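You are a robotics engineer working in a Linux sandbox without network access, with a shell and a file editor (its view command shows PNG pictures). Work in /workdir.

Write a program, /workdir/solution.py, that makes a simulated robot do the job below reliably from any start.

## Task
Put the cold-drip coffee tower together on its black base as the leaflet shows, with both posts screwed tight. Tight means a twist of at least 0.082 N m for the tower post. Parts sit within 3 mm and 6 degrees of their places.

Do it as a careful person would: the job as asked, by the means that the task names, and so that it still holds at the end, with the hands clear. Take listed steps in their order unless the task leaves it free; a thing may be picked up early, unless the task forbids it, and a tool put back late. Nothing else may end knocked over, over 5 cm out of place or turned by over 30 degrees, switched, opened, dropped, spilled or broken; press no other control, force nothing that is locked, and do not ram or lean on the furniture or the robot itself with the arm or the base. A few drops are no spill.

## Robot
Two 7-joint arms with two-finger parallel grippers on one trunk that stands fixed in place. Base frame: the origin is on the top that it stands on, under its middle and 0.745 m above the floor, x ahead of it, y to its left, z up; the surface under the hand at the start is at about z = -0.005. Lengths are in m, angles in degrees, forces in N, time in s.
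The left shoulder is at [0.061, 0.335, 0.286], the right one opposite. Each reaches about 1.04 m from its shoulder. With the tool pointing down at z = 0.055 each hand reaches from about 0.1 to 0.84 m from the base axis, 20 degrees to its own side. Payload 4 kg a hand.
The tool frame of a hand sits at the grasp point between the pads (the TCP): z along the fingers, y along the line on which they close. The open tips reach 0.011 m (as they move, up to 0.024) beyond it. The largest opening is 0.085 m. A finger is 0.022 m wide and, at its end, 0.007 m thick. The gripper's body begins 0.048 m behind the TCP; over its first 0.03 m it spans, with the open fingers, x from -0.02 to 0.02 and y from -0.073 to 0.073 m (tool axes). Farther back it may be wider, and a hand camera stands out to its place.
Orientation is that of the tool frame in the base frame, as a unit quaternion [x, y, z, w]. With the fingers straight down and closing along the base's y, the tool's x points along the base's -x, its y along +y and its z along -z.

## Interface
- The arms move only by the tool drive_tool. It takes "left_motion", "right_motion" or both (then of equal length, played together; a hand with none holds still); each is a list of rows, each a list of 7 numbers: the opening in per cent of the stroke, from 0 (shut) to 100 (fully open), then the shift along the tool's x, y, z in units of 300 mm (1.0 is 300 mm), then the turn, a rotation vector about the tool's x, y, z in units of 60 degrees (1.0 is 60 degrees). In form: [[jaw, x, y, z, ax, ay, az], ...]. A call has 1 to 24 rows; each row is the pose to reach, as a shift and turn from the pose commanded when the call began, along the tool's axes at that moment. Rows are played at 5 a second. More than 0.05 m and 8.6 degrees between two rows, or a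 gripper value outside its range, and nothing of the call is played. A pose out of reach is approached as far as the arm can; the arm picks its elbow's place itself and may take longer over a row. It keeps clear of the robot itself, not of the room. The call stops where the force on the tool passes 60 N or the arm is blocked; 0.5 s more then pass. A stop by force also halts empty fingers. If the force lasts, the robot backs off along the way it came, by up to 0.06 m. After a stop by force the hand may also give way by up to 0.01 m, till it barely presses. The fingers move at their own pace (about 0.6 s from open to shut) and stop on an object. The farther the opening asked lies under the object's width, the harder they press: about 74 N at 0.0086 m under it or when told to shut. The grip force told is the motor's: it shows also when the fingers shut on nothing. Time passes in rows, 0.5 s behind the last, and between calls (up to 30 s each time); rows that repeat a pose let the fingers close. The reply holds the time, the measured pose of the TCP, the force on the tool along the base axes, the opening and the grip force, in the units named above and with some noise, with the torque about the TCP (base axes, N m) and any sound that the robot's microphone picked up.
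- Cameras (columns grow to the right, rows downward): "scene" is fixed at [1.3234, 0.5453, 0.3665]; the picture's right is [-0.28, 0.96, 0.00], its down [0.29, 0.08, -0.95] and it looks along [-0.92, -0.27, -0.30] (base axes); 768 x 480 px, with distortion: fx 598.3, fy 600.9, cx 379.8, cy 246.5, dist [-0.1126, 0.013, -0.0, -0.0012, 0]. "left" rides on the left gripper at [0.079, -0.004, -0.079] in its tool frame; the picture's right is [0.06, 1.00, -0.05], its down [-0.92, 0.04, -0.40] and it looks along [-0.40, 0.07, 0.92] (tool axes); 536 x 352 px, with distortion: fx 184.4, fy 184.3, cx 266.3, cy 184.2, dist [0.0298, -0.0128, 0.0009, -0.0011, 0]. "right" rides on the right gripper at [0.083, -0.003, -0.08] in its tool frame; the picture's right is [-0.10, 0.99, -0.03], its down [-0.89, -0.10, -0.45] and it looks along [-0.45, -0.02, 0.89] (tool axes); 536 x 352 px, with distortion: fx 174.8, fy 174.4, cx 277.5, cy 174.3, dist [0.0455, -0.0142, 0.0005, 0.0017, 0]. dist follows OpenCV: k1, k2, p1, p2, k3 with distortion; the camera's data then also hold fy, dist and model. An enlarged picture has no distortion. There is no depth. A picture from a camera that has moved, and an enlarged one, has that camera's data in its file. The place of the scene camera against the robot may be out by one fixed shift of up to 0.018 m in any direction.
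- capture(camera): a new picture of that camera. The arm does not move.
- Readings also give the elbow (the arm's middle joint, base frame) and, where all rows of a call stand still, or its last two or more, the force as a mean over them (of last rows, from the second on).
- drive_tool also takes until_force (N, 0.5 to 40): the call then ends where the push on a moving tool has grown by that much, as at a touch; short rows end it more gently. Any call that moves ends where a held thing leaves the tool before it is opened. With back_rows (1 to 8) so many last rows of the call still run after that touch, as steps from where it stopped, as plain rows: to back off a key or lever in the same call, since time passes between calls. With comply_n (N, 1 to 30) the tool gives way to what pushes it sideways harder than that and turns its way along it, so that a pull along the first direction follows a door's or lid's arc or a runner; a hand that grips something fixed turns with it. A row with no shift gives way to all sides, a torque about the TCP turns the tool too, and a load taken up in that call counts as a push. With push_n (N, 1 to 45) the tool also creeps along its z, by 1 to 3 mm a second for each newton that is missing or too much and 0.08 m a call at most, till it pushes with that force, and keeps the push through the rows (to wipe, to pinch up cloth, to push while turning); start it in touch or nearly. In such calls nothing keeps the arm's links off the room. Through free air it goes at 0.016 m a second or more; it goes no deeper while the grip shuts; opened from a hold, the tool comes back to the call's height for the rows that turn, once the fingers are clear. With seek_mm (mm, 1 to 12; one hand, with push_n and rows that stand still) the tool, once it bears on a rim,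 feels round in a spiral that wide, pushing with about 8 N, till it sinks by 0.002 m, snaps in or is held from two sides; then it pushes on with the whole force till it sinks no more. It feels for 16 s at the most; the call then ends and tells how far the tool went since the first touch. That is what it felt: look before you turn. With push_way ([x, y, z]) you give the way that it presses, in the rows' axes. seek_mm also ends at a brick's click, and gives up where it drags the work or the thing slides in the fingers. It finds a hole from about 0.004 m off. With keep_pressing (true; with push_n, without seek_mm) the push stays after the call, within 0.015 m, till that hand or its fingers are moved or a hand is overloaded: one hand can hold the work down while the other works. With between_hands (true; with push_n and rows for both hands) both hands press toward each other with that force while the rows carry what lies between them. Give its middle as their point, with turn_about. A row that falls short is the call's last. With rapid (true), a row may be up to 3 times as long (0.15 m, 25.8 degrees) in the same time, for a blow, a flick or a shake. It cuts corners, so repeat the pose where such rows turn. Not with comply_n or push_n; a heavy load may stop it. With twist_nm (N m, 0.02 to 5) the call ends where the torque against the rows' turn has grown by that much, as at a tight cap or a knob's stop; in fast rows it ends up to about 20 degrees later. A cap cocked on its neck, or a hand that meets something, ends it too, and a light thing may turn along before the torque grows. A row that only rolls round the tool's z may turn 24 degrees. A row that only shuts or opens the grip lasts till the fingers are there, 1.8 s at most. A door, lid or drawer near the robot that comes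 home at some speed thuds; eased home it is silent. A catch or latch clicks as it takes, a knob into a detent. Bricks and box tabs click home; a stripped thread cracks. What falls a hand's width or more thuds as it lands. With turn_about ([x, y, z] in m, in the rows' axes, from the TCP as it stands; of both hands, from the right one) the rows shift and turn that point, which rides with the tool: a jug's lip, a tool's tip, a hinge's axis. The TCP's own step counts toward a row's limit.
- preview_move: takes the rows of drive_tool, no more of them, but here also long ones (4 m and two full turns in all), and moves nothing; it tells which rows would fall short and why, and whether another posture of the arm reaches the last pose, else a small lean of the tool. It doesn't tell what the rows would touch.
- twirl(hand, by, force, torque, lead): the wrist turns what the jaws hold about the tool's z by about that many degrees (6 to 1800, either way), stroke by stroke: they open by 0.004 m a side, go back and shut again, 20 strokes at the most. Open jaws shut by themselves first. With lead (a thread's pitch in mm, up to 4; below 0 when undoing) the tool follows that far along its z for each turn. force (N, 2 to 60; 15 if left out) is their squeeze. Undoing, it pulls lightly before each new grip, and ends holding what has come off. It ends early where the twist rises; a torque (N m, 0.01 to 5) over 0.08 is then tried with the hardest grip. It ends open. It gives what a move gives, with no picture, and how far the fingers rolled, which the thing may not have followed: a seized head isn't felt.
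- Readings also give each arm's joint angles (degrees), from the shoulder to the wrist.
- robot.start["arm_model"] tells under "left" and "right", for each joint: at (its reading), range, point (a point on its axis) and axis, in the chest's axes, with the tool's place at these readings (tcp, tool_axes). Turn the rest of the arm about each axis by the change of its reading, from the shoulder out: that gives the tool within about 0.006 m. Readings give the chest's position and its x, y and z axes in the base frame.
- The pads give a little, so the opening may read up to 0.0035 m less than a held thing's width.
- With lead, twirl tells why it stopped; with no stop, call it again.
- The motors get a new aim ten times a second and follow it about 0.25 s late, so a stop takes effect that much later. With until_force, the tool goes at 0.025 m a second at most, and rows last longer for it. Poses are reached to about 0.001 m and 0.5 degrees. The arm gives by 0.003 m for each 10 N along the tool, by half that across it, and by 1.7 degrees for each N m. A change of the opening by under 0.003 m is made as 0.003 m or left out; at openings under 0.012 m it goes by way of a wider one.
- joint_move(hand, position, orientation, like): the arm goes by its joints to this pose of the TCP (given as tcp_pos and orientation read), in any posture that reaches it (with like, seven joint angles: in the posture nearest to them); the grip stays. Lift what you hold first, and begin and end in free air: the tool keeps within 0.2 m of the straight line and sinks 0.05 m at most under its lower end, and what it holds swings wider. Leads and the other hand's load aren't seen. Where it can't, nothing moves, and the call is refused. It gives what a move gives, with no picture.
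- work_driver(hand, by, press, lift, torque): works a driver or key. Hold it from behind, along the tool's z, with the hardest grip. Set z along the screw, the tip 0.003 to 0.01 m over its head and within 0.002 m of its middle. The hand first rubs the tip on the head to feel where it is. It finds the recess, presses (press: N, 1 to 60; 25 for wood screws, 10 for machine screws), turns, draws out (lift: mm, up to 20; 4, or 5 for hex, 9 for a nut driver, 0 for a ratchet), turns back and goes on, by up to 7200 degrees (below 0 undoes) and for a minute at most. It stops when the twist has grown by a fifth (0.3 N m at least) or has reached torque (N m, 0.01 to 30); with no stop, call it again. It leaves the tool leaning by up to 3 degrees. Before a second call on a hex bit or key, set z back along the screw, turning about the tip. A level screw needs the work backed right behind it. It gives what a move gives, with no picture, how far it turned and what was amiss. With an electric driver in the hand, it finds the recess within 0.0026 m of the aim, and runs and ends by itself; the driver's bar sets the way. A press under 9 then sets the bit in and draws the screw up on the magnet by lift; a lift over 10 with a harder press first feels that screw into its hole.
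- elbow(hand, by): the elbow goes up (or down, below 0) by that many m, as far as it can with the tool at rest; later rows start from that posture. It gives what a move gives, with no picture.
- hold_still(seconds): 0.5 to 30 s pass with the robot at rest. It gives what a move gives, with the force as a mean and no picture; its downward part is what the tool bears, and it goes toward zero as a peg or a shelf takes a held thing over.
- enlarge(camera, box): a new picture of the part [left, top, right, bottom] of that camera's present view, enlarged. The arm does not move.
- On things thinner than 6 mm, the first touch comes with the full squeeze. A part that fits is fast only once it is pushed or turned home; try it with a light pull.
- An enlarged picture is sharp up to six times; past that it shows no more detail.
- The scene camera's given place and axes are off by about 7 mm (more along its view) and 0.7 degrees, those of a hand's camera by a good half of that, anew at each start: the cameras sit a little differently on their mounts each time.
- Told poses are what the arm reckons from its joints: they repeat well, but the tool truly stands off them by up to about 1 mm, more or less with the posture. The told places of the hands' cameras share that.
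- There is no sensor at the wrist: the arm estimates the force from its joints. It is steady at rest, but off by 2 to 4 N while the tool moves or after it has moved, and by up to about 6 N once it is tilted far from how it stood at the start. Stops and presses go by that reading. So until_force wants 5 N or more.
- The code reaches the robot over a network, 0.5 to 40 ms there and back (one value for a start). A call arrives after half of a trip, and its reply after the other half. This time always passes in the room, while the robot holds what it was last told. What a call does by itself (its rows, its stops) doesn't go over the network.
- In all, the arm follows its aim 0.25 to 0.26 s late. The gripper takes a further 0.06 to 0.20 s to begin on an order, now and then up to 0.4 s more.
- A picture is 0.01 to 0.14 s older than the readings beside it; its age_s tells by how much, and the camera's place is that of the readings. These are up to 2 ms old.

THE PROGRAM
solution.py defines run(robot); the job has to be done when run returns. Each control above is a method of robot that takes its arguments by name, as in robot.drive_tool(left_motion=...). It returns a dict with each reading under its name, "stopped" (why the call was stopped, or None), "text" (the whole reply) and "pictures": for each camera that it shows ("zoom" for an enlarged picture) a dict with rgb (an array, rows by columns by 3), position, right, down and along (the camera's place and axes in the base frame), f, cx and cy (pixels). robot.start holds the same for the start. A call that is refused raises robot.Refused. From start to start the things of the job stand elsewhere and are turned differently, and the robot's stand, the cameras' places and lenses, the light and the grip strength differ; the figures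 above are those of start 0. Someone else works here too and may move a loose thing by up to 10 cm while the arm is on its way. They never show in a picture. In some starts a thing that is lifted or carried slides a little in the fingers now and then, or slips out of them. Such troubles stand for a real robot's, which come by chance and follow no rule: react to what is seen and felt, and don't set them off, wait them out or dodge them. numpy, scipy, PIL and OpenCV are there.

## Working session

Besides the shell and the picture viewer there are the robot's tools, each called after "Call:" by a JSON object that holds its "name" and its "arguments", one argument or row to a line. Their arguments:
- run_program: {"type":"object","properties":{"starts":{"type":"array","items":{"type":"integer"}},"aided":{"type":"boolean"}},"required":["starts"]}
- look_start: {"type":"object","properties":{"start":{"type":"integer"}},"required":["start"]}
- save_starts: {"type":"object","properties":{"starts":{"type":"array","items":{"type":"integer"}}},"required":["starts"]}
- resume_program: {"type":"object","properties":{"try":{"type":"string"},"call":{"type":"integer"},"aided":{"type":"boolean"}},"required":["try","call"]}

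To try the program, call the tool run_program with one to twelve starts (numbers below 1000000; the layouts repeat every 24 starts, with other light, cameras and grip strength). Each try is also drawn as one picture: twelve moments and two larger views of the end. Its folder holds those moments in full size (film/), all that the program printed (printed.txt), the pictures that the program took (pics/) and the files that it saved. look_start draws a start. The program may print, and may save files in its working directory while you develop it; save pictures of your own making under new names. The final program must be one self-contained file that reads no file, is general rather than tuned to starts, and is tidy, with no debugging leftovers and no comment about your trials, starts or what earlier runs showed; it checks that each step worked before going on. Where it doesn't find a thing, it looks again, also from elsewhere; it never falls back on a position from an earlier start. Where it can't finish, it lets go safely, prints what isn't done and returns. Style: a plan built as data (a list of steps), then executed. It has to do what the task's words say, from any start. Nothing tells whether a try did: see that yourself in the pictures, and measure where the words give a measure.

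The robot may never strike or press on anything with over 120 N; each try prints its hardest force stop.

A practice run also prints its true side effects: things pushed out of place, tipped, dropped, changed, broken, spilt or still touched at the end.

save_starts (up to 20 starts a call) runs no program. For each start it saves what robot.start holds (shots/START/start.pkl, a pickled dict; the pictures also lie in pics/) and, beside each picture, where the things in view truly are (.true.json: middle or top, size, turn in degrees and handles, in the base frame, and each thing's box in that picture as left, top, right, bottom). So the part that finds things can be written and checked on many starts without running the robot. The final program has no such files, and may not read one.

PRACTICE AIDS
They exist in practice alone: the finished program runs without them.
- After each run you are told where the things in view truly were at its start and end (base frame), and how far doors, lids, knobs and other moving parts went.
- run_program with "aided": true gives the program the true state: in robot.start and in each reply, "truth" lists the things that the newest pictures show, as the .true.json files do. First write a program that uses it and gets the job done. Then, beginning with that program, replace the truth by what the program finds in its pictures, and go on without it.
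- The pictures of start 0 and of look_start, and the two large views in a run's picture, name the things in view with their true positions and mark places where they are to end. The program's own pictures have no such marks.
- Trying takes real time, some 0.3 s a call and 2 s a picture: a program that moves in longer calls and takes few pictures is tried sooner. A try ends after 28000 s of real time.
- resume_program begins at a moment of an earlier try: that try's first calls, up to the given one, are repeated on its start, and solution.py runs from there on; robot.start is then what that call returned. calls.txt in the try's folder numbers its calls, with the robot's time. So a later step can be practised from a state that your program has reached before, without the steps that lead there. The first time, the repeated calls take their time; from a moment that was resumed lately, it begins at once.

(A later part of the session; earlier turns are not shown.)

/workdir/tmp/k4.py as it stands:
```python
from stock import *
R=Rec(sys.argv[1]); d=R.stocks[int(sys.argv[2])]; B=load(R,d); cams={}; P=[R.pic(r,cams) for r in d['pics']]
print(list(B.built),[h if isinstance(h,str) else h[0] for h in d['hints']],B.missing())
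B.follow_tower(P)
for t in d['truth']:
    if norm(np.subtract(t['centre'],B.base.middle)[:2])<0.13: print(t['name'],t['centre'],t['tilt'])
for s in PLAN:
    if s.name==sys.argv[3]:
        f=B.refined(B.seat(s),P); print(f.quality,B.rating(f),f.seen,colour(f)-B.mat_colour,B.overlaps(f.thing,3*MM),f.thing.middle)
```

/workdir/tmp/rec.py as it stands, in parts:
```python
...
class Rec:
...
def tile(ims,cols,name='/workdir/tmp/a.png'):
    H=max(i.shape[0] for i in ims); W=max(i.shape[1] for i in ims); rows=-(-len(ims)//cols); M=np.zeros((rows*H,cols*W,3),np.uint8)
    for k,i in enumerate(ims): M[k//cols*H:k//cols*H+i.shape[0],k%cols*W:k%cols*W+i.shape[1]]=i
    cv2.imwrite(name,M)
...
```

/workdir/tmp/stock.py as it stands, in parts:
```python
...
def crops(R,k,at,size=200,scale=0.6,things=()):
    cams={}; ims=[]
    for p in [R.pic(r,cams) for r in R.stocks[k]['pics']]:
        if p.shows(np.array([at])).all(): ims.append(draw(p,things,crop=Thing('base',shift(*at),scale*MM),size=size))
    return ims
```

```bash
cd /workdir; tail -n +32 tmp/s1 | cut -c1-200; grep -v "alike\|found\|travel\|clue" runs/024_start22/log.txt | head -24 | cut -c1-140; grep -A1 -E "drive_tool" runs/024_start22/replies.txt | grep -A1 -E "^\[(49[5-9]|50[0-9]|51[0-9])\]" | sed -e 's/right_[^|]*| //g' -e 's/chest[^|]*|* *//g' -e 's/left_\(moment\|elbow\|joint\|orient\)[^|]*| //g' -e 's/left joints[^|]*|//' | cut -c1-200 | head -40
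```

```text
021_start8 1 271s ('WRONG', 'cork pad', [0.613, 0.055, 0.008], 11, ([421.0, -71.0, 30.0], 0)) ('WRONG', 'tamper', [0.718, -0.013, -0.728], 98, None) ('WRONG', 'lid', [0.419, -0.071, 0.038], 0, None) [
022_start17 1 10s ['carafe 0.83'] [] {} 1028
022_start17 3 23s ['lid 0.83', 'knob 0.76'] [] {} 1159
022_start22 0 9s [] [] {} 1159
022_start6 1 21s [] [] {} 1270
022_start6 4 9s [] [] {} 1310
022_start6 6 12s [] [] {} 1141
022_start6 9 9s [] [] {} 1141
022_start7 0 18s [] [] {} 1141
022_start7 2 9s [] [] {} 1141
022_start7 6 20s ['lid 0.82'] [] {} 1141
022_start9 0 20s [] [] {} 1141
022_start9 2 10s [] [] {} 998
022_start9 4 14s [] [] {} 998
022_start9 7 22s [] [] {} 998
022_start9 9 7s [] [] {} 998
023_start11 1 27s [] [] {} 998
023_start11 3 7s [] [] {} 998
023_start19 1 8s [] [] {} 652
023_start21 2 27s [] [] {} 652
023_start22 0 29s [] [] {} 761
023_start23 0 13s [] [] {} 892
023_start8 0 15s [] [] {} 892
[375 782s 1r] scale 95.46
[375 782s 11r] dark shelf right 0 -19.09 4.89
[380 804s 25r]   sight 0.14 1.00 -0.07 [1.3 0.1 0.1]
[380 804s 25r] TROUBLE put the dark shelf it is not where it was
[486 880s 112r]   tower 0.58 6.07 [0.22 0.25 0.   0.   0.   0.07]
[486 880s 132r]   carafe 0.59 0.59 4.35 [4.5 4.8]
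[486 880s 132r]   sits tamper 0.65 0.65 7.45 [ 0.2 -0.9  0.3 -0.2 -0.9 -0. ] [ 0.3 -0.8  0.3 -0.2 -0.9 -0. ]
[486 880s 133r] centre left 8.16 26 [ 0.15 -0.86 -0.48] [-0.08  0.48 -0.87]
[492 915s 154r]   sight 0.64 0.82 1.09 [-0.4 -0.4  0. ]
[493 916s 155r]    settled 0 [-0.34  0.2  -0.62  0.03 -0.07  0.06]
[498 921s 166r]    settled 2 [-0.25  0.04  0.6  -0.05  0.09 -0.03]
[617 1010s 264r]   tower 0.69 5.17 [ 0.19 -0.19 -0.    0.    0.   -0.04]
[617 1010s 272r]   carafe 0.34 0.56 3.08 [-4.6 -5.4]
[617 1010s 272r]   sits tamper 0.66 0.66 7.57 [-0.5 -0.7  0.5 -0.1 -0.   0. ] [-0.5 -0.8  0.5 -0.2 -0.   0. ]
[617 1010s 272r] dark shelf is there
[617 1010s 272r] cup right 0 -0.00 0.79
[623 1032s 287r]   sight 0.61 1.00 1.11 [-0.6  0.2  0.1]
[626 1035s 290r]   sight 0.61 1.00 1.12 [ 0.2 -0.1 -0.2]
[628 1036s 291r]    settled 1 [-0.21  0.21  0.11 -0.13 -0.03 -0.42]
[629 1038s 295r]   grip 52.80 51.55
[635 1045s 305r]   tower 0.64 1.19 [-0.27  0.15  0.    0.    0.    0.06]
[636 1045s 306r]   held 0.59 0.60 0.97 [-0.61  0.11  0.26  0.01 -0.28  0.  ]
[636 1045s 306r]   gap 22.67
[640 1053s 315r]   anchor right 1 0.57 0.60 [-0.93 -0.08  0.35 -0.   -0.   -0.03]
[495] drive_tool {'left_motion': (1, [44.36, -2.79, 0.26, -1.73, -0.03, -0.05, 0.03]), 'until_force': 9} 
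    t: 918.0 | left_tcp_pos: [0.44, -0.011, 0.0804] | left_wrist_force: [-1.3, -0.1, -3.2] | left_grip_width: 0.0508 | left_grasp_force: 81.4 |  
[496] drive_tool {'left_motion': (2, [44.36, -3.51, -1.34, 6.01, 0.02, -0.03, -0.01]), 'until_force': 9} 
    t: 918.9 | left_tcp_pos: [0.4356, -0.0168, 0.0807] | left_wrist_force: [-0.2, 1.0, -3.4] | left_grip_width: 0.0508 | left_grasp_force: 81.6 |  
[497] drive_tool {'left_motion': (3, [44.36, 0.2, 0.06, -0.23, -0.03, 0.05, 0.02])} 
    t: 920.0 | left_tcp_pos: [0.4357, -0.0164, 0.0804] | left_wrist_force: [-1.4, 0.5, -2.5] | left_grip_width: 0.0508 | left_grasp_force: 81.7 |  
[498] drive_tool {'left_motion': (3, [44.36, 0.02, -0.28, 0.34, -0.0, -0.0, -0.0])} 
    t: 921.2 | left_tcp_pos: [0.4355, -0.0163, 0.0802] | left_wrist_force: [-1.9, 0.3, -3.3] | left_grip_width: 0.0508 | left_grasp_force: 81.7 |  
[499] drive_tool {'left_motion': (4, [44.36, 3.14, 0.09, 1.59, -0.0, -0.0, -0.0]), 'until_force': 6.0} 
    t: 922.5 | left_tcp_pos: [0.4356, -0.0165, 0.078] | left_wrist_force: [-1.1, 0.8, -1.3] | left_grip_width: 0.0508 | left_grasp_force: 81.8 |  
[500] drive_tool {'left_motion': (1, [64.36, -0.0, 0.0, 0.0, 0.0, -0.0, 0.0])} 
    t: 923.4 | left_tcp_pos: [0.4354, -0.0162, 0.0767] | left_wrist_force: [-1.2, 0.6, -1.9] | left_mean force: [-1.03, 0.61, -1.7] | left_grip_width: 0.0644 | left_grasp_force: 0.2 |  
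[501] drive_tool {'left_motion': (9, [64.36, 0.33, -0.21, -89.86, -0.05, 0.01, -0.04])} 
    t: 925.8 | left_tcp_pos: [0.4786, 0.0505, 0.1202] | left_wrist_force: [-0.9, 1.9, -2.2] | left_grip_width: 0.0644 | left_grasp_force: 0.0 |  
[502] drive_tool {'left_motion': (8, [64.36, -209.64, 0.33, -116.64, -0.05, -0.03, 0.03])} 
    t: 928.0 | left_tcp_pos: [0.4779, 0.0503, 0.361] | left_wrist_force: [-1.6, -1.1, -3.7] | left_grip_width: 0.0644 | left_grasp_force: 0.1 |  
--
[514] drive_tool {'left_motion': (1, [85.0, 0.0, 0.0, -0.0, -0.0, 0.0, 0.0])} 
    t: 934.1 | left_tcp_pos: [0.2698, 0.6201, 0.3999] | left_wrist_force: [0.9, -1.2, -1.7] | left_mean force: [0.75, -1.2, -1.67] | left_grip_width: 0.0851 | left_grasp_force: 0.2 |  
```

```bash
cd /workdir/tmp; python k4.py 021_start15 4 basket; python - <<'E'
from stock import *
R=Rec('021_start15'); print([(t['name'],t['centre'],t['tilt']) for t in R.stocks[4]['truth'] if t['name'] in ('funnel top','small carafe','filter basket')]); tile(crops(R,4,(0.565,0.118,0.029),200,0.7)[:6],6)
E
```

```text
['first post', 'second post', 'cork pad', 'tamper', 'carafe', 'funnel'] ['dark shelf'] Counter({'dark shelf': 1})
  tower 0.69 6.38 [-0.22  0.21  0.   -0.    0.    0.  ]
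cork pad [0.442, -0.032, 0.029] 0
coffee tamper [0.452, 0.055, 0.05] 0
tower post [0.484, -0.083, 0.15] 0
tower post [0.399, 0.018, 0.15] 0
0.2483588007196747 -0.16120413062276218 7.021520443511774 [ 0.16  0.13 -0.41] False [ 0.44 -0.03  0.18]
[('small carafe', [0.533, 0.098, 0.028], 90), ('funnel top', [0.565, 0.118, 0.029], 90), ('filter basket', [0.315, -0.011, 0.028], 0)]
```

View /workdir/tmp/a.png

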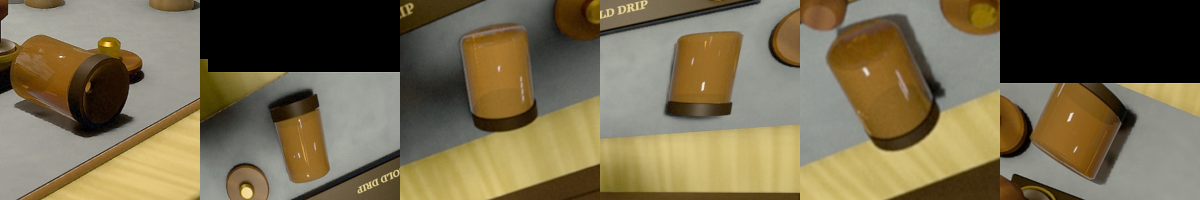

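```bash
cd /workdir && wc -l src/* && cat tmp/mk.py && cat src/27_plan.py src/90_run.py
```

```text
   106 src/10_geometry.py
   225 src/20_shapes.py
    52 src/25_kit.py
    29 src/27_plan.py
   319 src/30_vision.py
   328 src/40_arms.py
   118 src/50_routes.py
   454 src/60_bench.py
   131 src/70_grasps.py
   401 src/80_build.py
    14 src/90_run.py
  2177 total
"""python tmp/mk.py [until=STEP] [run=NNN_startS step=STEP] [final]"""
import sys,glob,pickle,zlib,base64,numpy as np
o=dict(a.split('=') if '=' in a else (a,1) for a in sys.argv[1:])
src=''.join(open(f).read() for f in sorted(glob.glob('/workdir/src/[0-9]*.py')))
if 'final' in o:
    import re
    open('/workdir/solution.py','w').write(re.sub(r'(?m)^ *note\(.*\n','',src)); sys.exit()
ck=None
if 'run' in o:
    f=open(glob.glob('/workdir/runs/%s/rec.pkl'%o['run'])[0],'rb')
    while 1:
        r=pickle.load(f)
        if r[0]=='start': st=r[1]
        if r[0]=='state' and r[1]==o['step']: break
    for p in st['pictures'].values(): p['rgb']=np.zeros_like(p['rgb'])
    ck=base64.b64encode(zlib.compress(pickle.dumps((st,r[2])))).decode(); print('resume at call',r[2]['call'])
extra=open(o['extra']).read() if 'extra' in o else ''
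open('/workdir/solution.py','w').write(src+'\nCKPT=%r\nUNTIL=%r\n'%(ck,o.get('until'))+extra+open('/workdir/tmp/dev_main.py').read())
# -------------------------------------------------------------------- plan

# The builder's action on a part, whose place is (x, y, z) on the base and is found by the
# guides.  On its way down it passes rims at these heights, and may be let go so far short.
Step = namedtuple("Step", "action name kind x y z guides rims short", defaults=[(0,)])
POSTS = ("first post", "second post")
PLAN = [
    Step("put", "first post", "post", -POST_X, POST_Y, 5, ["base"], [9.3]),
    Step("tighten", "first post", "post", -POST_X, POST_Y, 0, ["base"], [0]),
    Step("put", "second post", "post", POST_X, POST_Y, 5, ["base"], [9.3]),
    Step("tighten", "second post", "post", POST_X, POST_Y, 0, ["base"], [0]),
    Step("put", "cork pad", "cork pad", 0, POST_Y, 0, ["base"], [4]),
    Step("put", "tamper", "tamper", TAMPER_X, TAMPER_Y, 0, ["base"], [5]),
    Step("put", "carafe", "carafe", 0, POST_Y, 14, ["base", "cork pad"], [0]),
    Step("put", "funnel", "funnel", 0, POST_Y, 74, ["carafe"], [8]),
    Step("centre", "carafe", "carafe", 0, POST_Y, 14, ["base", "cork pad"], [0]),
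    Step("put", "dark shelf", "dark shelf", 0, POST_Y, 115, POSTS, [141, 115], (0, 4, 8, 16, 32)),
    Step("put", "cup", "cup", 0, POST_Y, 107.7, ["dark shelf"], [15.3]),
    Step("put", "basket", "basket", 0, POST_Y, 133.7, ["cup"], [40]),
    Step("put", "spreader", "spreader", 0, POST_Y, 177.7, ["basket"], [8]),
    Step("put", "pale shelf", "pale shelf", 0, POST_Y, 230, POSTS, [26]),
    Step("put", "valve", "valve", 0, POST_Y, 208, ["pale shelf"], [30, 8]),
    Step("put", "first knob", "knob", -POST_X, POST_Y, 238, ["first post", "pale shelf"], [18]),
    Step("put", "second knob", "knob", POST_X, POST_Y, 238, ["second post", "pale shelf"], [18]),
    Step("put", "flask", "flask", 0, POST_Y, 241, ["valve"], [17]),
    Step("put", "lid", "lid", 0, POST_Y, 318, ["flask"], [8]),
]


def run(robot):
    bench = Bench(Rig(robot))
    builder = Builder(bench)
    try:
        bench.survey()
        builder.build()
        print("The tower is built.")
    except Trouble as trouble:
        undone = [f"{step.action} the {step.name}" for step in builder.undone()] or ["the last check"]
        print(f"Stopped, as {trouble}. Not done: {', '.join(undone)}.")
    try:
        builder.stand_back()
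    except Trouble as trouble:
        print(f"The hands are not clear: {trouble}.")
```

```bash
cd /workdir && cat src/80_build.py
```

```text
# ---------------------------------------------------------------- building

TOUCH, SQUEEZE = 6.0, 7 * MM
TORQUE, PITCH, HOLD_DOWN = 0.15, 1.25, 15.0
ATTEMPTS = 8
# Where a part that has caught on a rim is tried next, in millimetres.
TRIES = [(0, 0), (0, 0), (0.5, 0), (-0.5, 0), (0, 0.5), (0, -0.5), (0.8, 0.8), (-0.8, -0.8), (0.8, -0.8), (-0.8, 0.8)]


class Builder:
    """Carries out the steps of the plan."""

    def __init__(self, bench):
        self.bench, self.rig = bench, bench.rig
        self.done, self.attempt = [], 0

    def sight(self, arm, thing):
        """Measure a part from the hand that is about to take it."""
        picture = arm.camera.close_up(thing.skin())
        lean = 0.1 if angle(thing.axis, UP) < 0.3 else 1.5
        found = fit(thing, [picture], (2, 2, 0.5), (lean, lean, 0 if thing.shape.round else 1),
                    others=self.bench.near(thing), doubt=0.05 * MM)
        note("  sight", found.score, found.seen, self.bench.rating(found), np.round((found.thing.middle - thing.middle) / MM, 1))
        if found.quality < 0.62:
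            raise Trouble("it is not where it was")
        thing.pose = found.thing.pose

    def over(self, arm, tool, thing, gap=18 * MM):
        """The tool's pose raised along its pads until the fingers clear the thing."""
        way = UP - tool[2, 1] * tool[:3, 1]
        tips = carried(tool, finger_spheres(arm.opening))[:, 2].min()
        return shift(*way / way[2] * max(0, thing.bounds[1][2] + gap - tips)) @ tool

    def reach(self, arm, thing, hold, opening):
        """Bring the open fingers round a part; hold is the tool's pose in its frame."""
        self.bench.park(self.rig.other(arm))
        arm.opening = opening
        self.bench.travel(arm, self.over(arm, thing.pose @ hold, thing))
        self.sight(arm, thing)
        arm.drive(self.over(arm, thing.pose @ hold, thing, 10 * MM))
        arm.ease(thing.pose @ hold)
        self.sight(arm, thing)
        arm.settle(thing.pose @ hold, (0, 0, 0), 0.4 * MM, 0.5)

    def pick(self, choice):
        thing, arm, width = choice.thing, choice.arm, choice.grasp.width
        thing.pose = thing.pose @ choice.spin
        self.reach(arm, thing, choice.grasp.pose, choice.opening)
        arm.grip(max(0, width - SQUEEZE))
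        note("  grip", arm.width / MM, width / MM)
        if not -3.5 * MM < arm.width - width < 2.5 * MM:
            arm.grip(choice.opening)
            raise Trouble("the fingers have not closed on it")
        self.bench.loose.remove(thing)
        arm.held = thing.at(inv(arm.tool) @ thing.pose)
        arm.lift(55 * MM)

    def views(self, arm, step, part, height):
        """Pictures of a part at its seat, each set right by the guides at that height over it.

        Also returns the drift: how the hand's camera sees the guides moved.
        """
        bench, seat = self.bench, self.bench.seat(step)
        rim = shift(z=height) @ seat.pose
        low = part.shape.skin[:150, 2]
        points = np.vstack([part.skin()[low < 120], seat.at(rim).skin()[low < 20]])
        nearest = [bench.built.get(name, bench.base) for name in step.guides]
        tower = [thing for thing in [bench.base, *bench.built.values()] if thing is not part]
        drifts = {}
        for camera in (arm.camera, self.rig.cameras["scene"]):
            if camera.arm:
                slack = (1.5, 1.5, 0.8), (0.1, 0.1, 0.3), rim
            else:
                slack = (1.5, 1.5, 0), (0, 0, 0), pose(camera.pose[:3, :3], rim[:3, 3])
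            for guides, margin in ((nearest, 14 * MM), (tower, 50 * MM)):
                picture = camera.close_up(points, margin)
                others = [other for other in bench.near(part) + [part] if other not in guides]
                found = fit(Group(guides), [picture], *slack, others, 0.05 * MM, most=900)
                note("  anchor", camera.name, len(guides), found.score, found.seen, np.round(step_between(rim, found.thing.pose @ rim) / ([MM] * 3 + [DEG] * 3), 2))
                if found.score > 0.36 and found.seen > 0.025:
                    picture.nudge = inv(picture.pose) @ inv(found.thing.pose) @ picture.pose
                    drifts[picture] = found.thing.pose
                    break
            if not drifts:
                raise Trouble("its seat is not to be seen")
        return list(drifts), next(iter(drifts.values()))

    def weigh_up(self, arm, pictures, tool):
        """Measure how the part lies in the fingers; tool is the hand's pose as the pictures have it."""
        load = arm.held.at(tool @ arm.held.pose)
        lean, twist = min(1, 50 / load.shape.extent), 0 if load.shape.round else 0.4
        frame = aligned(tool @ shift(z=finger_tip(arm.width) - 8 * MM), -load.axis)
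        slides = shift(z=-np.arange(0, min(load.shape.top / 3, 35), 6) * MM)
        firm, *slid = (fit(load.at(slide @ load.pose), pictures, (0.8 * k, 0.7, 0.6 * k), (0.3, lean * k, twist), frame,
                           self.bench.near(load), 0.05 * MM, 10 * k, 900)
                       for k, slide in [(1, slides[0])] + [(5, slide) for slide in slides])
        found = best_of(slid) if best_of(slid).score > firm.score + 0.04 else firm
        held = found.thing.at(inv(tool) @ found.thing.pose)
        note("  held", firm.score, best_of(slid).score, found.seen, np.round(step_between(arm.held.pose, held.pose) / ([MM] * 3 + [DEG] * 3), 2))
        if found.quality < 0.55:
            raise Trouble("it is not in the fingers as it was")
        arm.held = held

    def measure(self, arm, step, rim):
        """Measure the held part against its seat; returns the seat as this arm has to aim for it."""
        pictures, drift = self.views(arm, step, arm.load, rim)
        self.weigh_up(arm, pictures, inv(drift) @ arm.tool)
        seat = self.bench.seat(step).pose
        guide = self.bench.built.get(step.guides[0])
        if guide and guide.kind != "post":
            off = (guide.middle - seat[:3, 3])[:2]
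            seat = shift(*unit(off) * max(0, norm(off) - 0.25 * MM)) @ seat
        return drift @ seat

    def tool_for(self, arm, seat, height):
        """The pose, turned the least from the present one, that holds the part so high over the seat."""
        load = arm.load.pose
        if arm.held.shape.round:
            lean = max(angle(load[:3, 2], seat[:3, 2]), 1e-6)
            axes = aligned(load, seat[:3, 2] + (load[:3, 2] - seat[:3, 2]) * min(1, 0.4 / lean))
        else:
            axes = seat @ turn("z", 0 if load[:3, 0] @ seat[:3, 0] > 0 else 180)
        return pose(axes[:3, :3], seat[:3, 3] + height * UP) @ inv(arm.held.pose)

    def lower(self, arm, seat, height, stride=1.1 * MM, force=TOUCH):
        """Go down until the part is at that height over the seat or touches; returns by how much it is short."""
        stopped = arm.drive(shift(z=seat[2, 3] + height - arm.load.pose[2, 3]) @ arm.tool, stride, until_force=force)
        note("  lower", height / MM, np.round((arm.load.pose[:3, 3] - seat[:3, 3]) / MM, 2), bool(stopped), arm.force)
        return arm.load.pose[2, 3] - seat[2, 3] - height

    def pass_rim(self, arm, step, seat, rim, goal):
        """Get the part past a rim and down to a height, lifting and measuring it again wherever it catches."""
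        for x, y in np.multiply(TRIES, MM):
            target = self.tool_for(arm, seat, rim + 2.5 * MM) @ shift(x, y)
            arm.settle(target, arm.held.pose[:3, 3], 0.15 * MM, 1 if arm.held.shape.round else 0.12)
            if rim - goal < 12 * MM:
                short = self.lower(arm, seat, goal - 2 * MM) - 2 * MM
            elif (short := self.lower(arm, seat, rim - 7 * MM)) < 3.5 * MM:
                self.lower(arm, seat, goal + 3 * MM, 3.3 * MM, 10)
                short = self.lower(arm, seat, goal - 2 * MM) - 2 * MM
            if short < 2.2 * MM:
                return seat
            arm.lift(seat[2, 3] + rim + 5 * MM - arm.load.pose[2, 3])
            seat = self.measure(arm, step, rim)
        raise Trouble("it catches on its way down")

    def watch_base(self, arm):
        cameras = (arm.camera, self.rig.cameras["scene"])
        self.bench.follow_tower([camera.close_up(self.bench.base.skin(), 25 * MM) for camera in cameras],
                                [arm.load] if arm.held else [])

    def place(self, step, choice):
        bench, arm, seat = self.bench, choice.arm, self.bench.seat(step).pose
        rims, short = np.multiply(step.rims, arm.held.scale), choice.seat[2, 3] - seat[2, 3]
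        near = rims[0] + 18 * MM
        top = max(thing.bounds[1][2] for thing in [bench.base, *bench.built.values()]) - seat[2, 3]
        clear = near + 20 * MM if step.kind == "post" else max(near, top + 12 * MM)
        aside = shift(y=0 if arm.held.extent < 0.07 else arm.held.shape.girth * arm.held.scale + 10 * MM)
        bench.travel(arm, shift(z=clear - short) @ choice.seat @ choice.grasp.pose @ aside)
        self.watch_base(arm)
        if clear > near + 10 * MM:
            self.weigh_up(arm, [arm.camera.close_up(arm.load.skin())], arm.tool)
            target = self.tool_for(arm, bench.seat(step).pose, near)
            gap = clearance(arm.spheres(shift(z=short - near) @ target), bench.things(), bench.floor)
            note("  gap", gap / MM)
            if gap < -0.5 * MM:
                raise Trouble("the hand would touch the tower")
            arm.ease(shift(z=clear - near) @ target @ aside)
            arm.ease(target @ aside)
        seat = self.measure(arm, step, rims[0])
        for rim, goal in zip(rims, [*rims[1:] + 6 * MM, short]):
            seat = self.pass_rim(arm, step, seat, rim, goal)
        arm.held = None
        bench.built[step.name] = bench.seat(step)
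        try:
            arm.grip(choice.grasp.width + LET_GO)
            self.inspect(arm, step)
        except Trouble:
            bench.loose.append(bench.built.pop(step.name))
            raise

    def inspect(self, arm, step):
        """Draw the hand back and see how the part sits."""
        part = self.bench.built[step.name]
        arm.drive(self.over(arm, arm.tool, part), 10 * MM)
        self.watch_base(arm)
        found = self.bench.seated(part, self.views(arm, step, part, 0)[0], 0.1 * MM)
        if found.quality < 0.55 or not sits(found.thing, self.bench.seat(step)):
            raise Trouble("it does not sit as it should")
        if step.kind != "post":
            part.pose = shift(*(found.thing.middle - part.middle)[:2]) @ part.pose

    def free_places(self, thing):
        """Sets of poses, with their costs, in which a part can be left: standing, about to fall upright, or lying."""
        bench, mat, shape = self.bench, self.bench.mat, thing.shape
        spots = apply(mat.pose, grid(np.arange(-360, 361, 40), np.arange(-120, 121, 40), mat.shape.top) * mat.scale)
        others = [other for other in bench.things(thing) if other is not mat]
        lying = min(shape.rests(), key=lambda tilt: abs(tilt - 90))
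        leans = [0] if not shape.round else [0, lying] if lying < 120 else [0, 30, 50, 65, 76]
        headings, places = turn("z", np.arange(0, 360, 10)), []
        if thing.kind == "valve":
            leans = [lying]
            places = [(shift(z=(stand.shape.top - 22) * stand.scale) @ stand.pose @ headings, 0)
                      for stand in bench.fixed if stand.kind == "stand" and POSTS[1] in bench.built]
        for lean in leans:
            radius = (thing.extent if lean else shape.radius * thing.scale) + 15 * MM
            gaps = clearance(np.c_[spots + 10 * MM * UP, np.full(len(spots), radius)][:, None], others, -1)
            costs = 5 * norm(spots - bench.base.middle) + (FAR - gaps) / (10 * MM) + lean / 8
            tilted = [thing.at(turn("y", way)) for way in {lean, -lean}]
            poses = np.concatenate([headings @ shift(*-part.middle[:2], -part.skin(None)[:, 2].min()) @ part.pose
                                    for part in tilted])
            places += [(shift(*spots[k]) @ poses, costs[k]) for k in np.argsort(costs)[:8] if gaps[k] > -10 * MM]
        return places

    def set_down(self, arm):
        """Leave what the hand holds on a free place."""
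        bench = self.bench
        with contextlib.suppress(Trouble):
            self.weigh_up(arm, [arm.camera.close_up(arm.load.skin())], arm.tool)
        grasp = Grasp(inv(arm.held.pose), arm.width, 0, 0)
        place, _ = easiest_seat(bench, arm, arm.held, grasp, self.free_places(arm.held), 0.06, np.inf)
        if place is None:
            raise Trouble("there is no place to put it down")
        note("  set down", np.round(place[:3, 3] / MM), angle(place[:3, 2], UP))
        bench.travel(arm, shift(z=40 * MM) @ place @ grasp.pose)
        if self.lower(arm, place, 3 * MM, 3.3 * MM) < 2 * MM:
            self.lower(arm, place, -15 * MM)
        self.let_go(arm)

    def let_go(self, arm):
        part, arm.held = arm.load, None
        self.bench.loose.append(self.bench.settled(part))
        arm.grip(arm.width + LET_GO)
        arm.drive(self.over(arm, arm.tool, part), 10 * MM)

    def best_choice(self, things, seats_for, rise):
        choices = (choose(self.bench, thing, seats_for(thing), rise, 1.5 * max(0, self.attempt - 1)) for thing in things)
        return min((choice for choice in choices if choice.arm), key=lambda choice: choice.cost, default=None)

    def move_aside(self, things):
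        """Take one of the things to a free place; returns whether there is a way to."""
        choice = self.best_choice(things, self.free_places, 0.06)
        if choice:
            note(choice.thing.kind, "aside", choice.arm.name, choice.grasp.tilt, choice.cost)
            self.pick(choice)
            self.set_down(choice.arm)
            if angle(self.bench.loose[-1].axis, UP) > 10:
                self.look_again()
        return bool(choice)

    def put(self, step):
        """Bring a part to its seat; where no one grasp serves, first move it, or what is in the way, aside."""
        bench = self.bench
        for _ in range(4):
            seat, parts = bench.seat(step), [thing for thing in bench.loose if thing.kind == step.kind]
            if not parts:
                raise Trouble("it is not to be seen")
            for part in parts:
                if sits(part, seat):
                    note(step.name, "is there")
                    bench.loose.remove(part)
                    bench.built[step.name] = seat
                    return
            seats = [(shift(z=short * MM) @ seat.pose @ spins(seat), short / 8) for short in step.short]
            choice = self.best_choice(parts, lambda thing: seats, step.rims[0] * seat.scale + 0.03)
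            if choice:
                note(step.name, choice.arm.name, choice.grasp.tilt, choice.grasp.pose[0, 3] / MM, choice.cost)
                self.pick(choice)
                self.place(step, choice)
                return
            strays, neighbours = ([thing for thing in bench.loose if thing not in parts
                                   and thing.distance(place.skin()).min() < 20 * MM] for place in (seat, parts[0]))
            if not any(self.move_aside(things) for things in (strays, parts, neighbours)):
                break
        raise Trouble("there is no way to take it")

    def centre(self, step):
        """Take a part that has slid under the shelf from the side, and move it back onto its seat."""
        bench, part = self.bench, self.bench.built[step.name]
        if not bench.is_off_centre(step):
            return
        home = shift(*(bench.seat(step).middle - part.middle)[:2])
        arm, hold, width = side_grasp(bench, part, 1.5 * self.attempt)
        bench.park(self.rig.other(arm))
        arm.opening = width + REACH_IN[0]
        bench.travel(arm, part.pose @ hold @ STAND_OFF)
        try:
            arm.ease(part.pose @ hold)
            self.sight(arm, part)
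            arm.settle(part.pose @ hold, (0, 0, 0), 0.4 * MM, 0.5)
            arm.grip(width - SQUEEZE)
            start = arm.tool
            arm.ease(shift(z=3 * MM) @ start)
            arm.settle(shift(z=3 * MM) @ home @ start, (0, 0, 0), 0.3 * MM, 0.5)
            arm.drive(shift(z=start[2, 3] - arm.tool[2, 3] - MM) @ arm.tool, 1.1 * MM, until_force=TOUCH)
        finally:
            arm.grip(width + REACH_IN[0])
            arm.drive(arm.tool @ STAND_OFF, 10 * MM)
        self.look_again()
        if step.name not in bench.built or bench.is_off_centre(step):
            raise Trouble("it does not sit as it should")

    def hold_down(self, arm):
        """Press the base down with shut fingers, clear of the other hand as it turns."""
        bench, other = self.bench, self.rig.other(arm)
        wrist = other.tool[:3, 3] - HAND * other.tool[:3, 2]
        swept = np.vstack([chain(other.tool[:3, 3] + 0.04 * UP, wrist, 0.09, 6), chain(wrist, other.elbow, 0.12, 5),
                           np.r_[other.tool[:3, 3] + 0.13 * UP, 0.14]])
        axes = np.array([turn("z", heading) @ turn("y", 180 + tilt)
                         for heading in range(0, 360, 20) for tilt in (-50, -35, -20, 20, 35, 50)])
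        tips = carried(axes, finger_spheres(0))
        lowest = tips[np.arange(len(axes)), tips[..., 2].argmin(1)]
        spots = apply(bench.base.pose, grid((-80, -15, 15, 50, 80), (-55, 5, 55), 0) * bench.base.scale)
        levers = norm((spots - other.tool[:3, 3])[:, :2])
        tools = pose(axes[:, :3, :3], spots[:, None] - lowest[:, :3] + (lowest[:, 3:] + 4 * MM) * UP).reshape(-1, 4, 4)
        costs = strain(arm, tools, [0], 0.1, bench.things() + [Lump(swept)], bench.floor)
        costs += np.repeat(0.25 / levers, len(axes))
        arm.grip(0)
        tool = next((tools[k] for k in np.argsort(costs)[:30]
                     if costs[k] < np.inf and bench.way(arm, shift(z=40 * MM) @ tools[k])), None)
        if tool is None:
            raise Trouble("the other hand cannot hold the base")
        note("  hold down", arm.name, costs.min(), np.round(within(bench.base.pose, tool[:3, 3]) / MM), angle(tool[:3, 2], -UP))
        bench.travel(arm, shift(z=40 * MM) @ tool)
        arm.ease(tool)
        arm.follow([arm.aim] * 8, push_n=HOLD_DOWN, push_way=(-arm.tool[2, :3]).tolist(), keep_pressing=True)

    def tighten(self, step):
        """Screw a post down until it takes the torque again without turning on."""
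        bench = self.bench
        post = bench.built[step.name]
        choice = choose(bench, post, [(post.pose @ spins(post), 0)], 0.06, 2 * self.attempt, 0)
        if not choice.arm:
            raise Trouble("no hand can reach it from above")
        arm, helper = choice.arm, self.rig.other(choice.arm)
        note("tighten", arm.name)
        self.reach(arm, post, choice.spin @ choice.grasp.pose, choice.opening)
        self.hold_down(helper)
        for _ in range(7):
            rolled, reached = arm.twirl(by=900, force=20, torque=TORQUE, lead=PITCH)
            if reached and rolled < 75:
                break
        else:
            raise Trouble("it does not come tight")
        post.pose = bench.seat(step).pose
        helper.lift(30 * MM)
        arm.grip(choice.opening)
        self.inspect(arm, step)
        bench.park(helper)

    def stand_back(self):
        """Put down what the hands hold, straight below if there is no better place, and draw them clear."""
        for arm in sorted(self.rig.arms.values(), key=lambda arm: arm.held is None):
            if arm.held:
                with contextlib.suppress(Trouble):
                    self.set_down(arm)
            if arm.held:
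                arm.drive(shift(z=self.bench.floor - arm.load.bounds[0][2]) @ arm.tool, 3.3 * MM, until_force=TOUCH)
                self.let_go(arm)
            if arm.width > arm.opening + 2 * MM:
                arm.grip(arm.width + LET_GO)
            self.bench.park(arm)

    def look_again(self):
        """Stand back and see how things are; a part that is off its seat has to be put there again."""
        self.stand_back()
        self.bench.review(1 + 0.8 * (self.attempt % 2), self.undone()[:1])
        self.done = [step for step in self.done if step.name in self.bench.built
                     and not (step.action == "centre" and self.bench.is_off_centre(step))]

    def undone(self):
        return [step for step in PLAN if step not in self.done]

    def build(self):
        """Do the steps in their order, looking again after each trouble and after the last one."""
        troubles, unsure = Counter(), bool(self.bench.missing())
        while self.undone() or unsure:
            task = "look over the bench"
            try:
                if unsure:
                    self.look_again()
                    unsure = False
                    continue
                step = self.undone()[0]
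                task = f"{step.action} the {step.name}"
                self.attempt = troubles[task]
                self.carry_out(step)
                unsure = not self.undone()
            except Trouble as trouble:
                print(f"Could not {task}: {trouble}.")
                note("TROUBLE", task, trouble)
                troubles[task] += 1
                unsure = True
                if troubles[task] == ATTEMPTS:
                    raise

    def carry_out(self, step):
        getattr(self, step.action)(step)
        self.done.append(step)
```

```bash
cd /workdir && cp -r src tmp/src_025 && python tmp/mk.py && tail -c 3500 solution.py && df -h /workdir | tail -1 && du -sh runs
```

```text
iddle - t['centre']), default=None)
        tilt = min(t['tilt'], 180 - t['tilt']) if k in TWO_SIDED else t['tilt']
        if k and (o is None or norm(o.middle - t['centre']) > 4 * MM or abs(angle(o.axis, UP) - tilt) > 6): note('WRONG', k, t['centre'], t['tilt'], o and (np.round(o.middle / MM), round(angle(o.axis, UP))))
_NAMES={'cork pad':'cork pad','coffee tamper':'tamper','small carafe':'carafe','funnel top':'funnel','dark tower shelf':'dark shelf','pale tower shelf':'pale shelf','brewing cup':'cup','filter basket':'basket','water spreader':'spreader','post knob':'knob','drip valve':'valve','water flask':'flask','flask lid':'lid','tower post':'post'}
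_TR = []
def _truth():
    out = []
    for n, things in _TR[::-1]:
        if n < _S.get('rev', 0): break
        for t in things:
            if 'centre' in t and not any(o['name'] == t['name'] and norm(np.subtract(o['centre'], t['centre'])) < 0.004 for o in out): out.append(t)
    return out
_review = Bench.review
def _review2(self, *a):
    _S['rev'] = _S['n'] + 1; _review(self, *a)
Bench.review = _review2
Bench.take_stock = _stock2
_survey = Bench.survey
def _survey2(b):
    _S['bench'] = b
    if CKPT is None or _S['on']:
        _survey(b)
    else:
        d = _S['ck']
        b.fixed = [Thing(*t) for t in d['fixed']]; b.loose = [Thing(*t) for t in d['loose']]; b.built = {k: Thing(*t) for k, t in d['built'].items()}
        b.base = b.fixed[0]; vars(b).update(d['more'])
        for k, c in b.rig.cameras.items(): c.fix = d['fix'][k]
        for k, a in b.rig.arms.items(): a.opening = d['opening'][k]
        b.rig.call('hold_still', seconds=0.5)
        for a in b.rig.arms.values(): a.aim = a.tool
    _S['on'] = True
    note('scale', b.base.scale / MM * 100)
Bench.survey = _survey2
_carry = Builder.carry_out
class _Done(BaseException): pass
def _carry2(self, step):
    tag = step.name if step.action == 'put' else step.action + ' ' + step.name
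    if CKPT is not None and not _S['tag'] and tag != _S['ck']['step']: return self.done.append(step)
    _S['tag'] = tag; _put('state', tag, dict(_state(self.bench), step=tag))
    if tag == UNTIL: raise _Done()
    return _carry(self, step)
Builder.carry_out = _carry2
class _Robot:
    def __init__(s, r, start): s.r, s.start, s.Refused = r, start, r.Refused
    def __getattr__(s, name):
        def call(**k):
            out = getattr(s.r, name)(**k); _S['n'] += 1; _S['t'] = out.get('t', _S['t'])
            if name == 'enlarge' and out.get('truth'):
                tr = out['truth']; _TR.append((_S['n'], tr['things'] if isinstance(tr, dict) else tr))
            if name != 'enlarge':
                print('[%d]' % _S['n'], name, {a: (len(b), np.round(np.multiply(b[-1], [0.85, 300, 300, 300, 60, 60, 60]), 2).tolist()) if a.endswith('motion') else b for a, b in k.items()}, '\n   ', out['text'].replace('\n', ' | '), file=_S['txt'], flush=True)
            return out
        return call
_run = run
def run(robot):
    _S.update(log=open('log.txt', 'w'), txt=open('replies.txt', 'w'), rec=open('rec.pkl', 'wb'), t0=_tm.time())
    start = robot.start
    if CKPT is not None:
        start, _S['ck'] = _pk.loads(_zl.decompress(_b64.b64decode(CKPT))); _S['n'] = _S['ck']['call']
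    _put('start', start)
    try: _run(_Robot(robot, start))
    except _Done: pass
    except Exception:
        note(_tb.format_exc()); print(_S['tag'], _tb.format_exc().splitlines()[-1])
    print('calls %d sim %.0fs real %.0fs' % (_S['n'], _S['t'], _tm.time() - _S['t0']))
/dev/vda        252G   12G   70G  15% /
9.5G	runs
```

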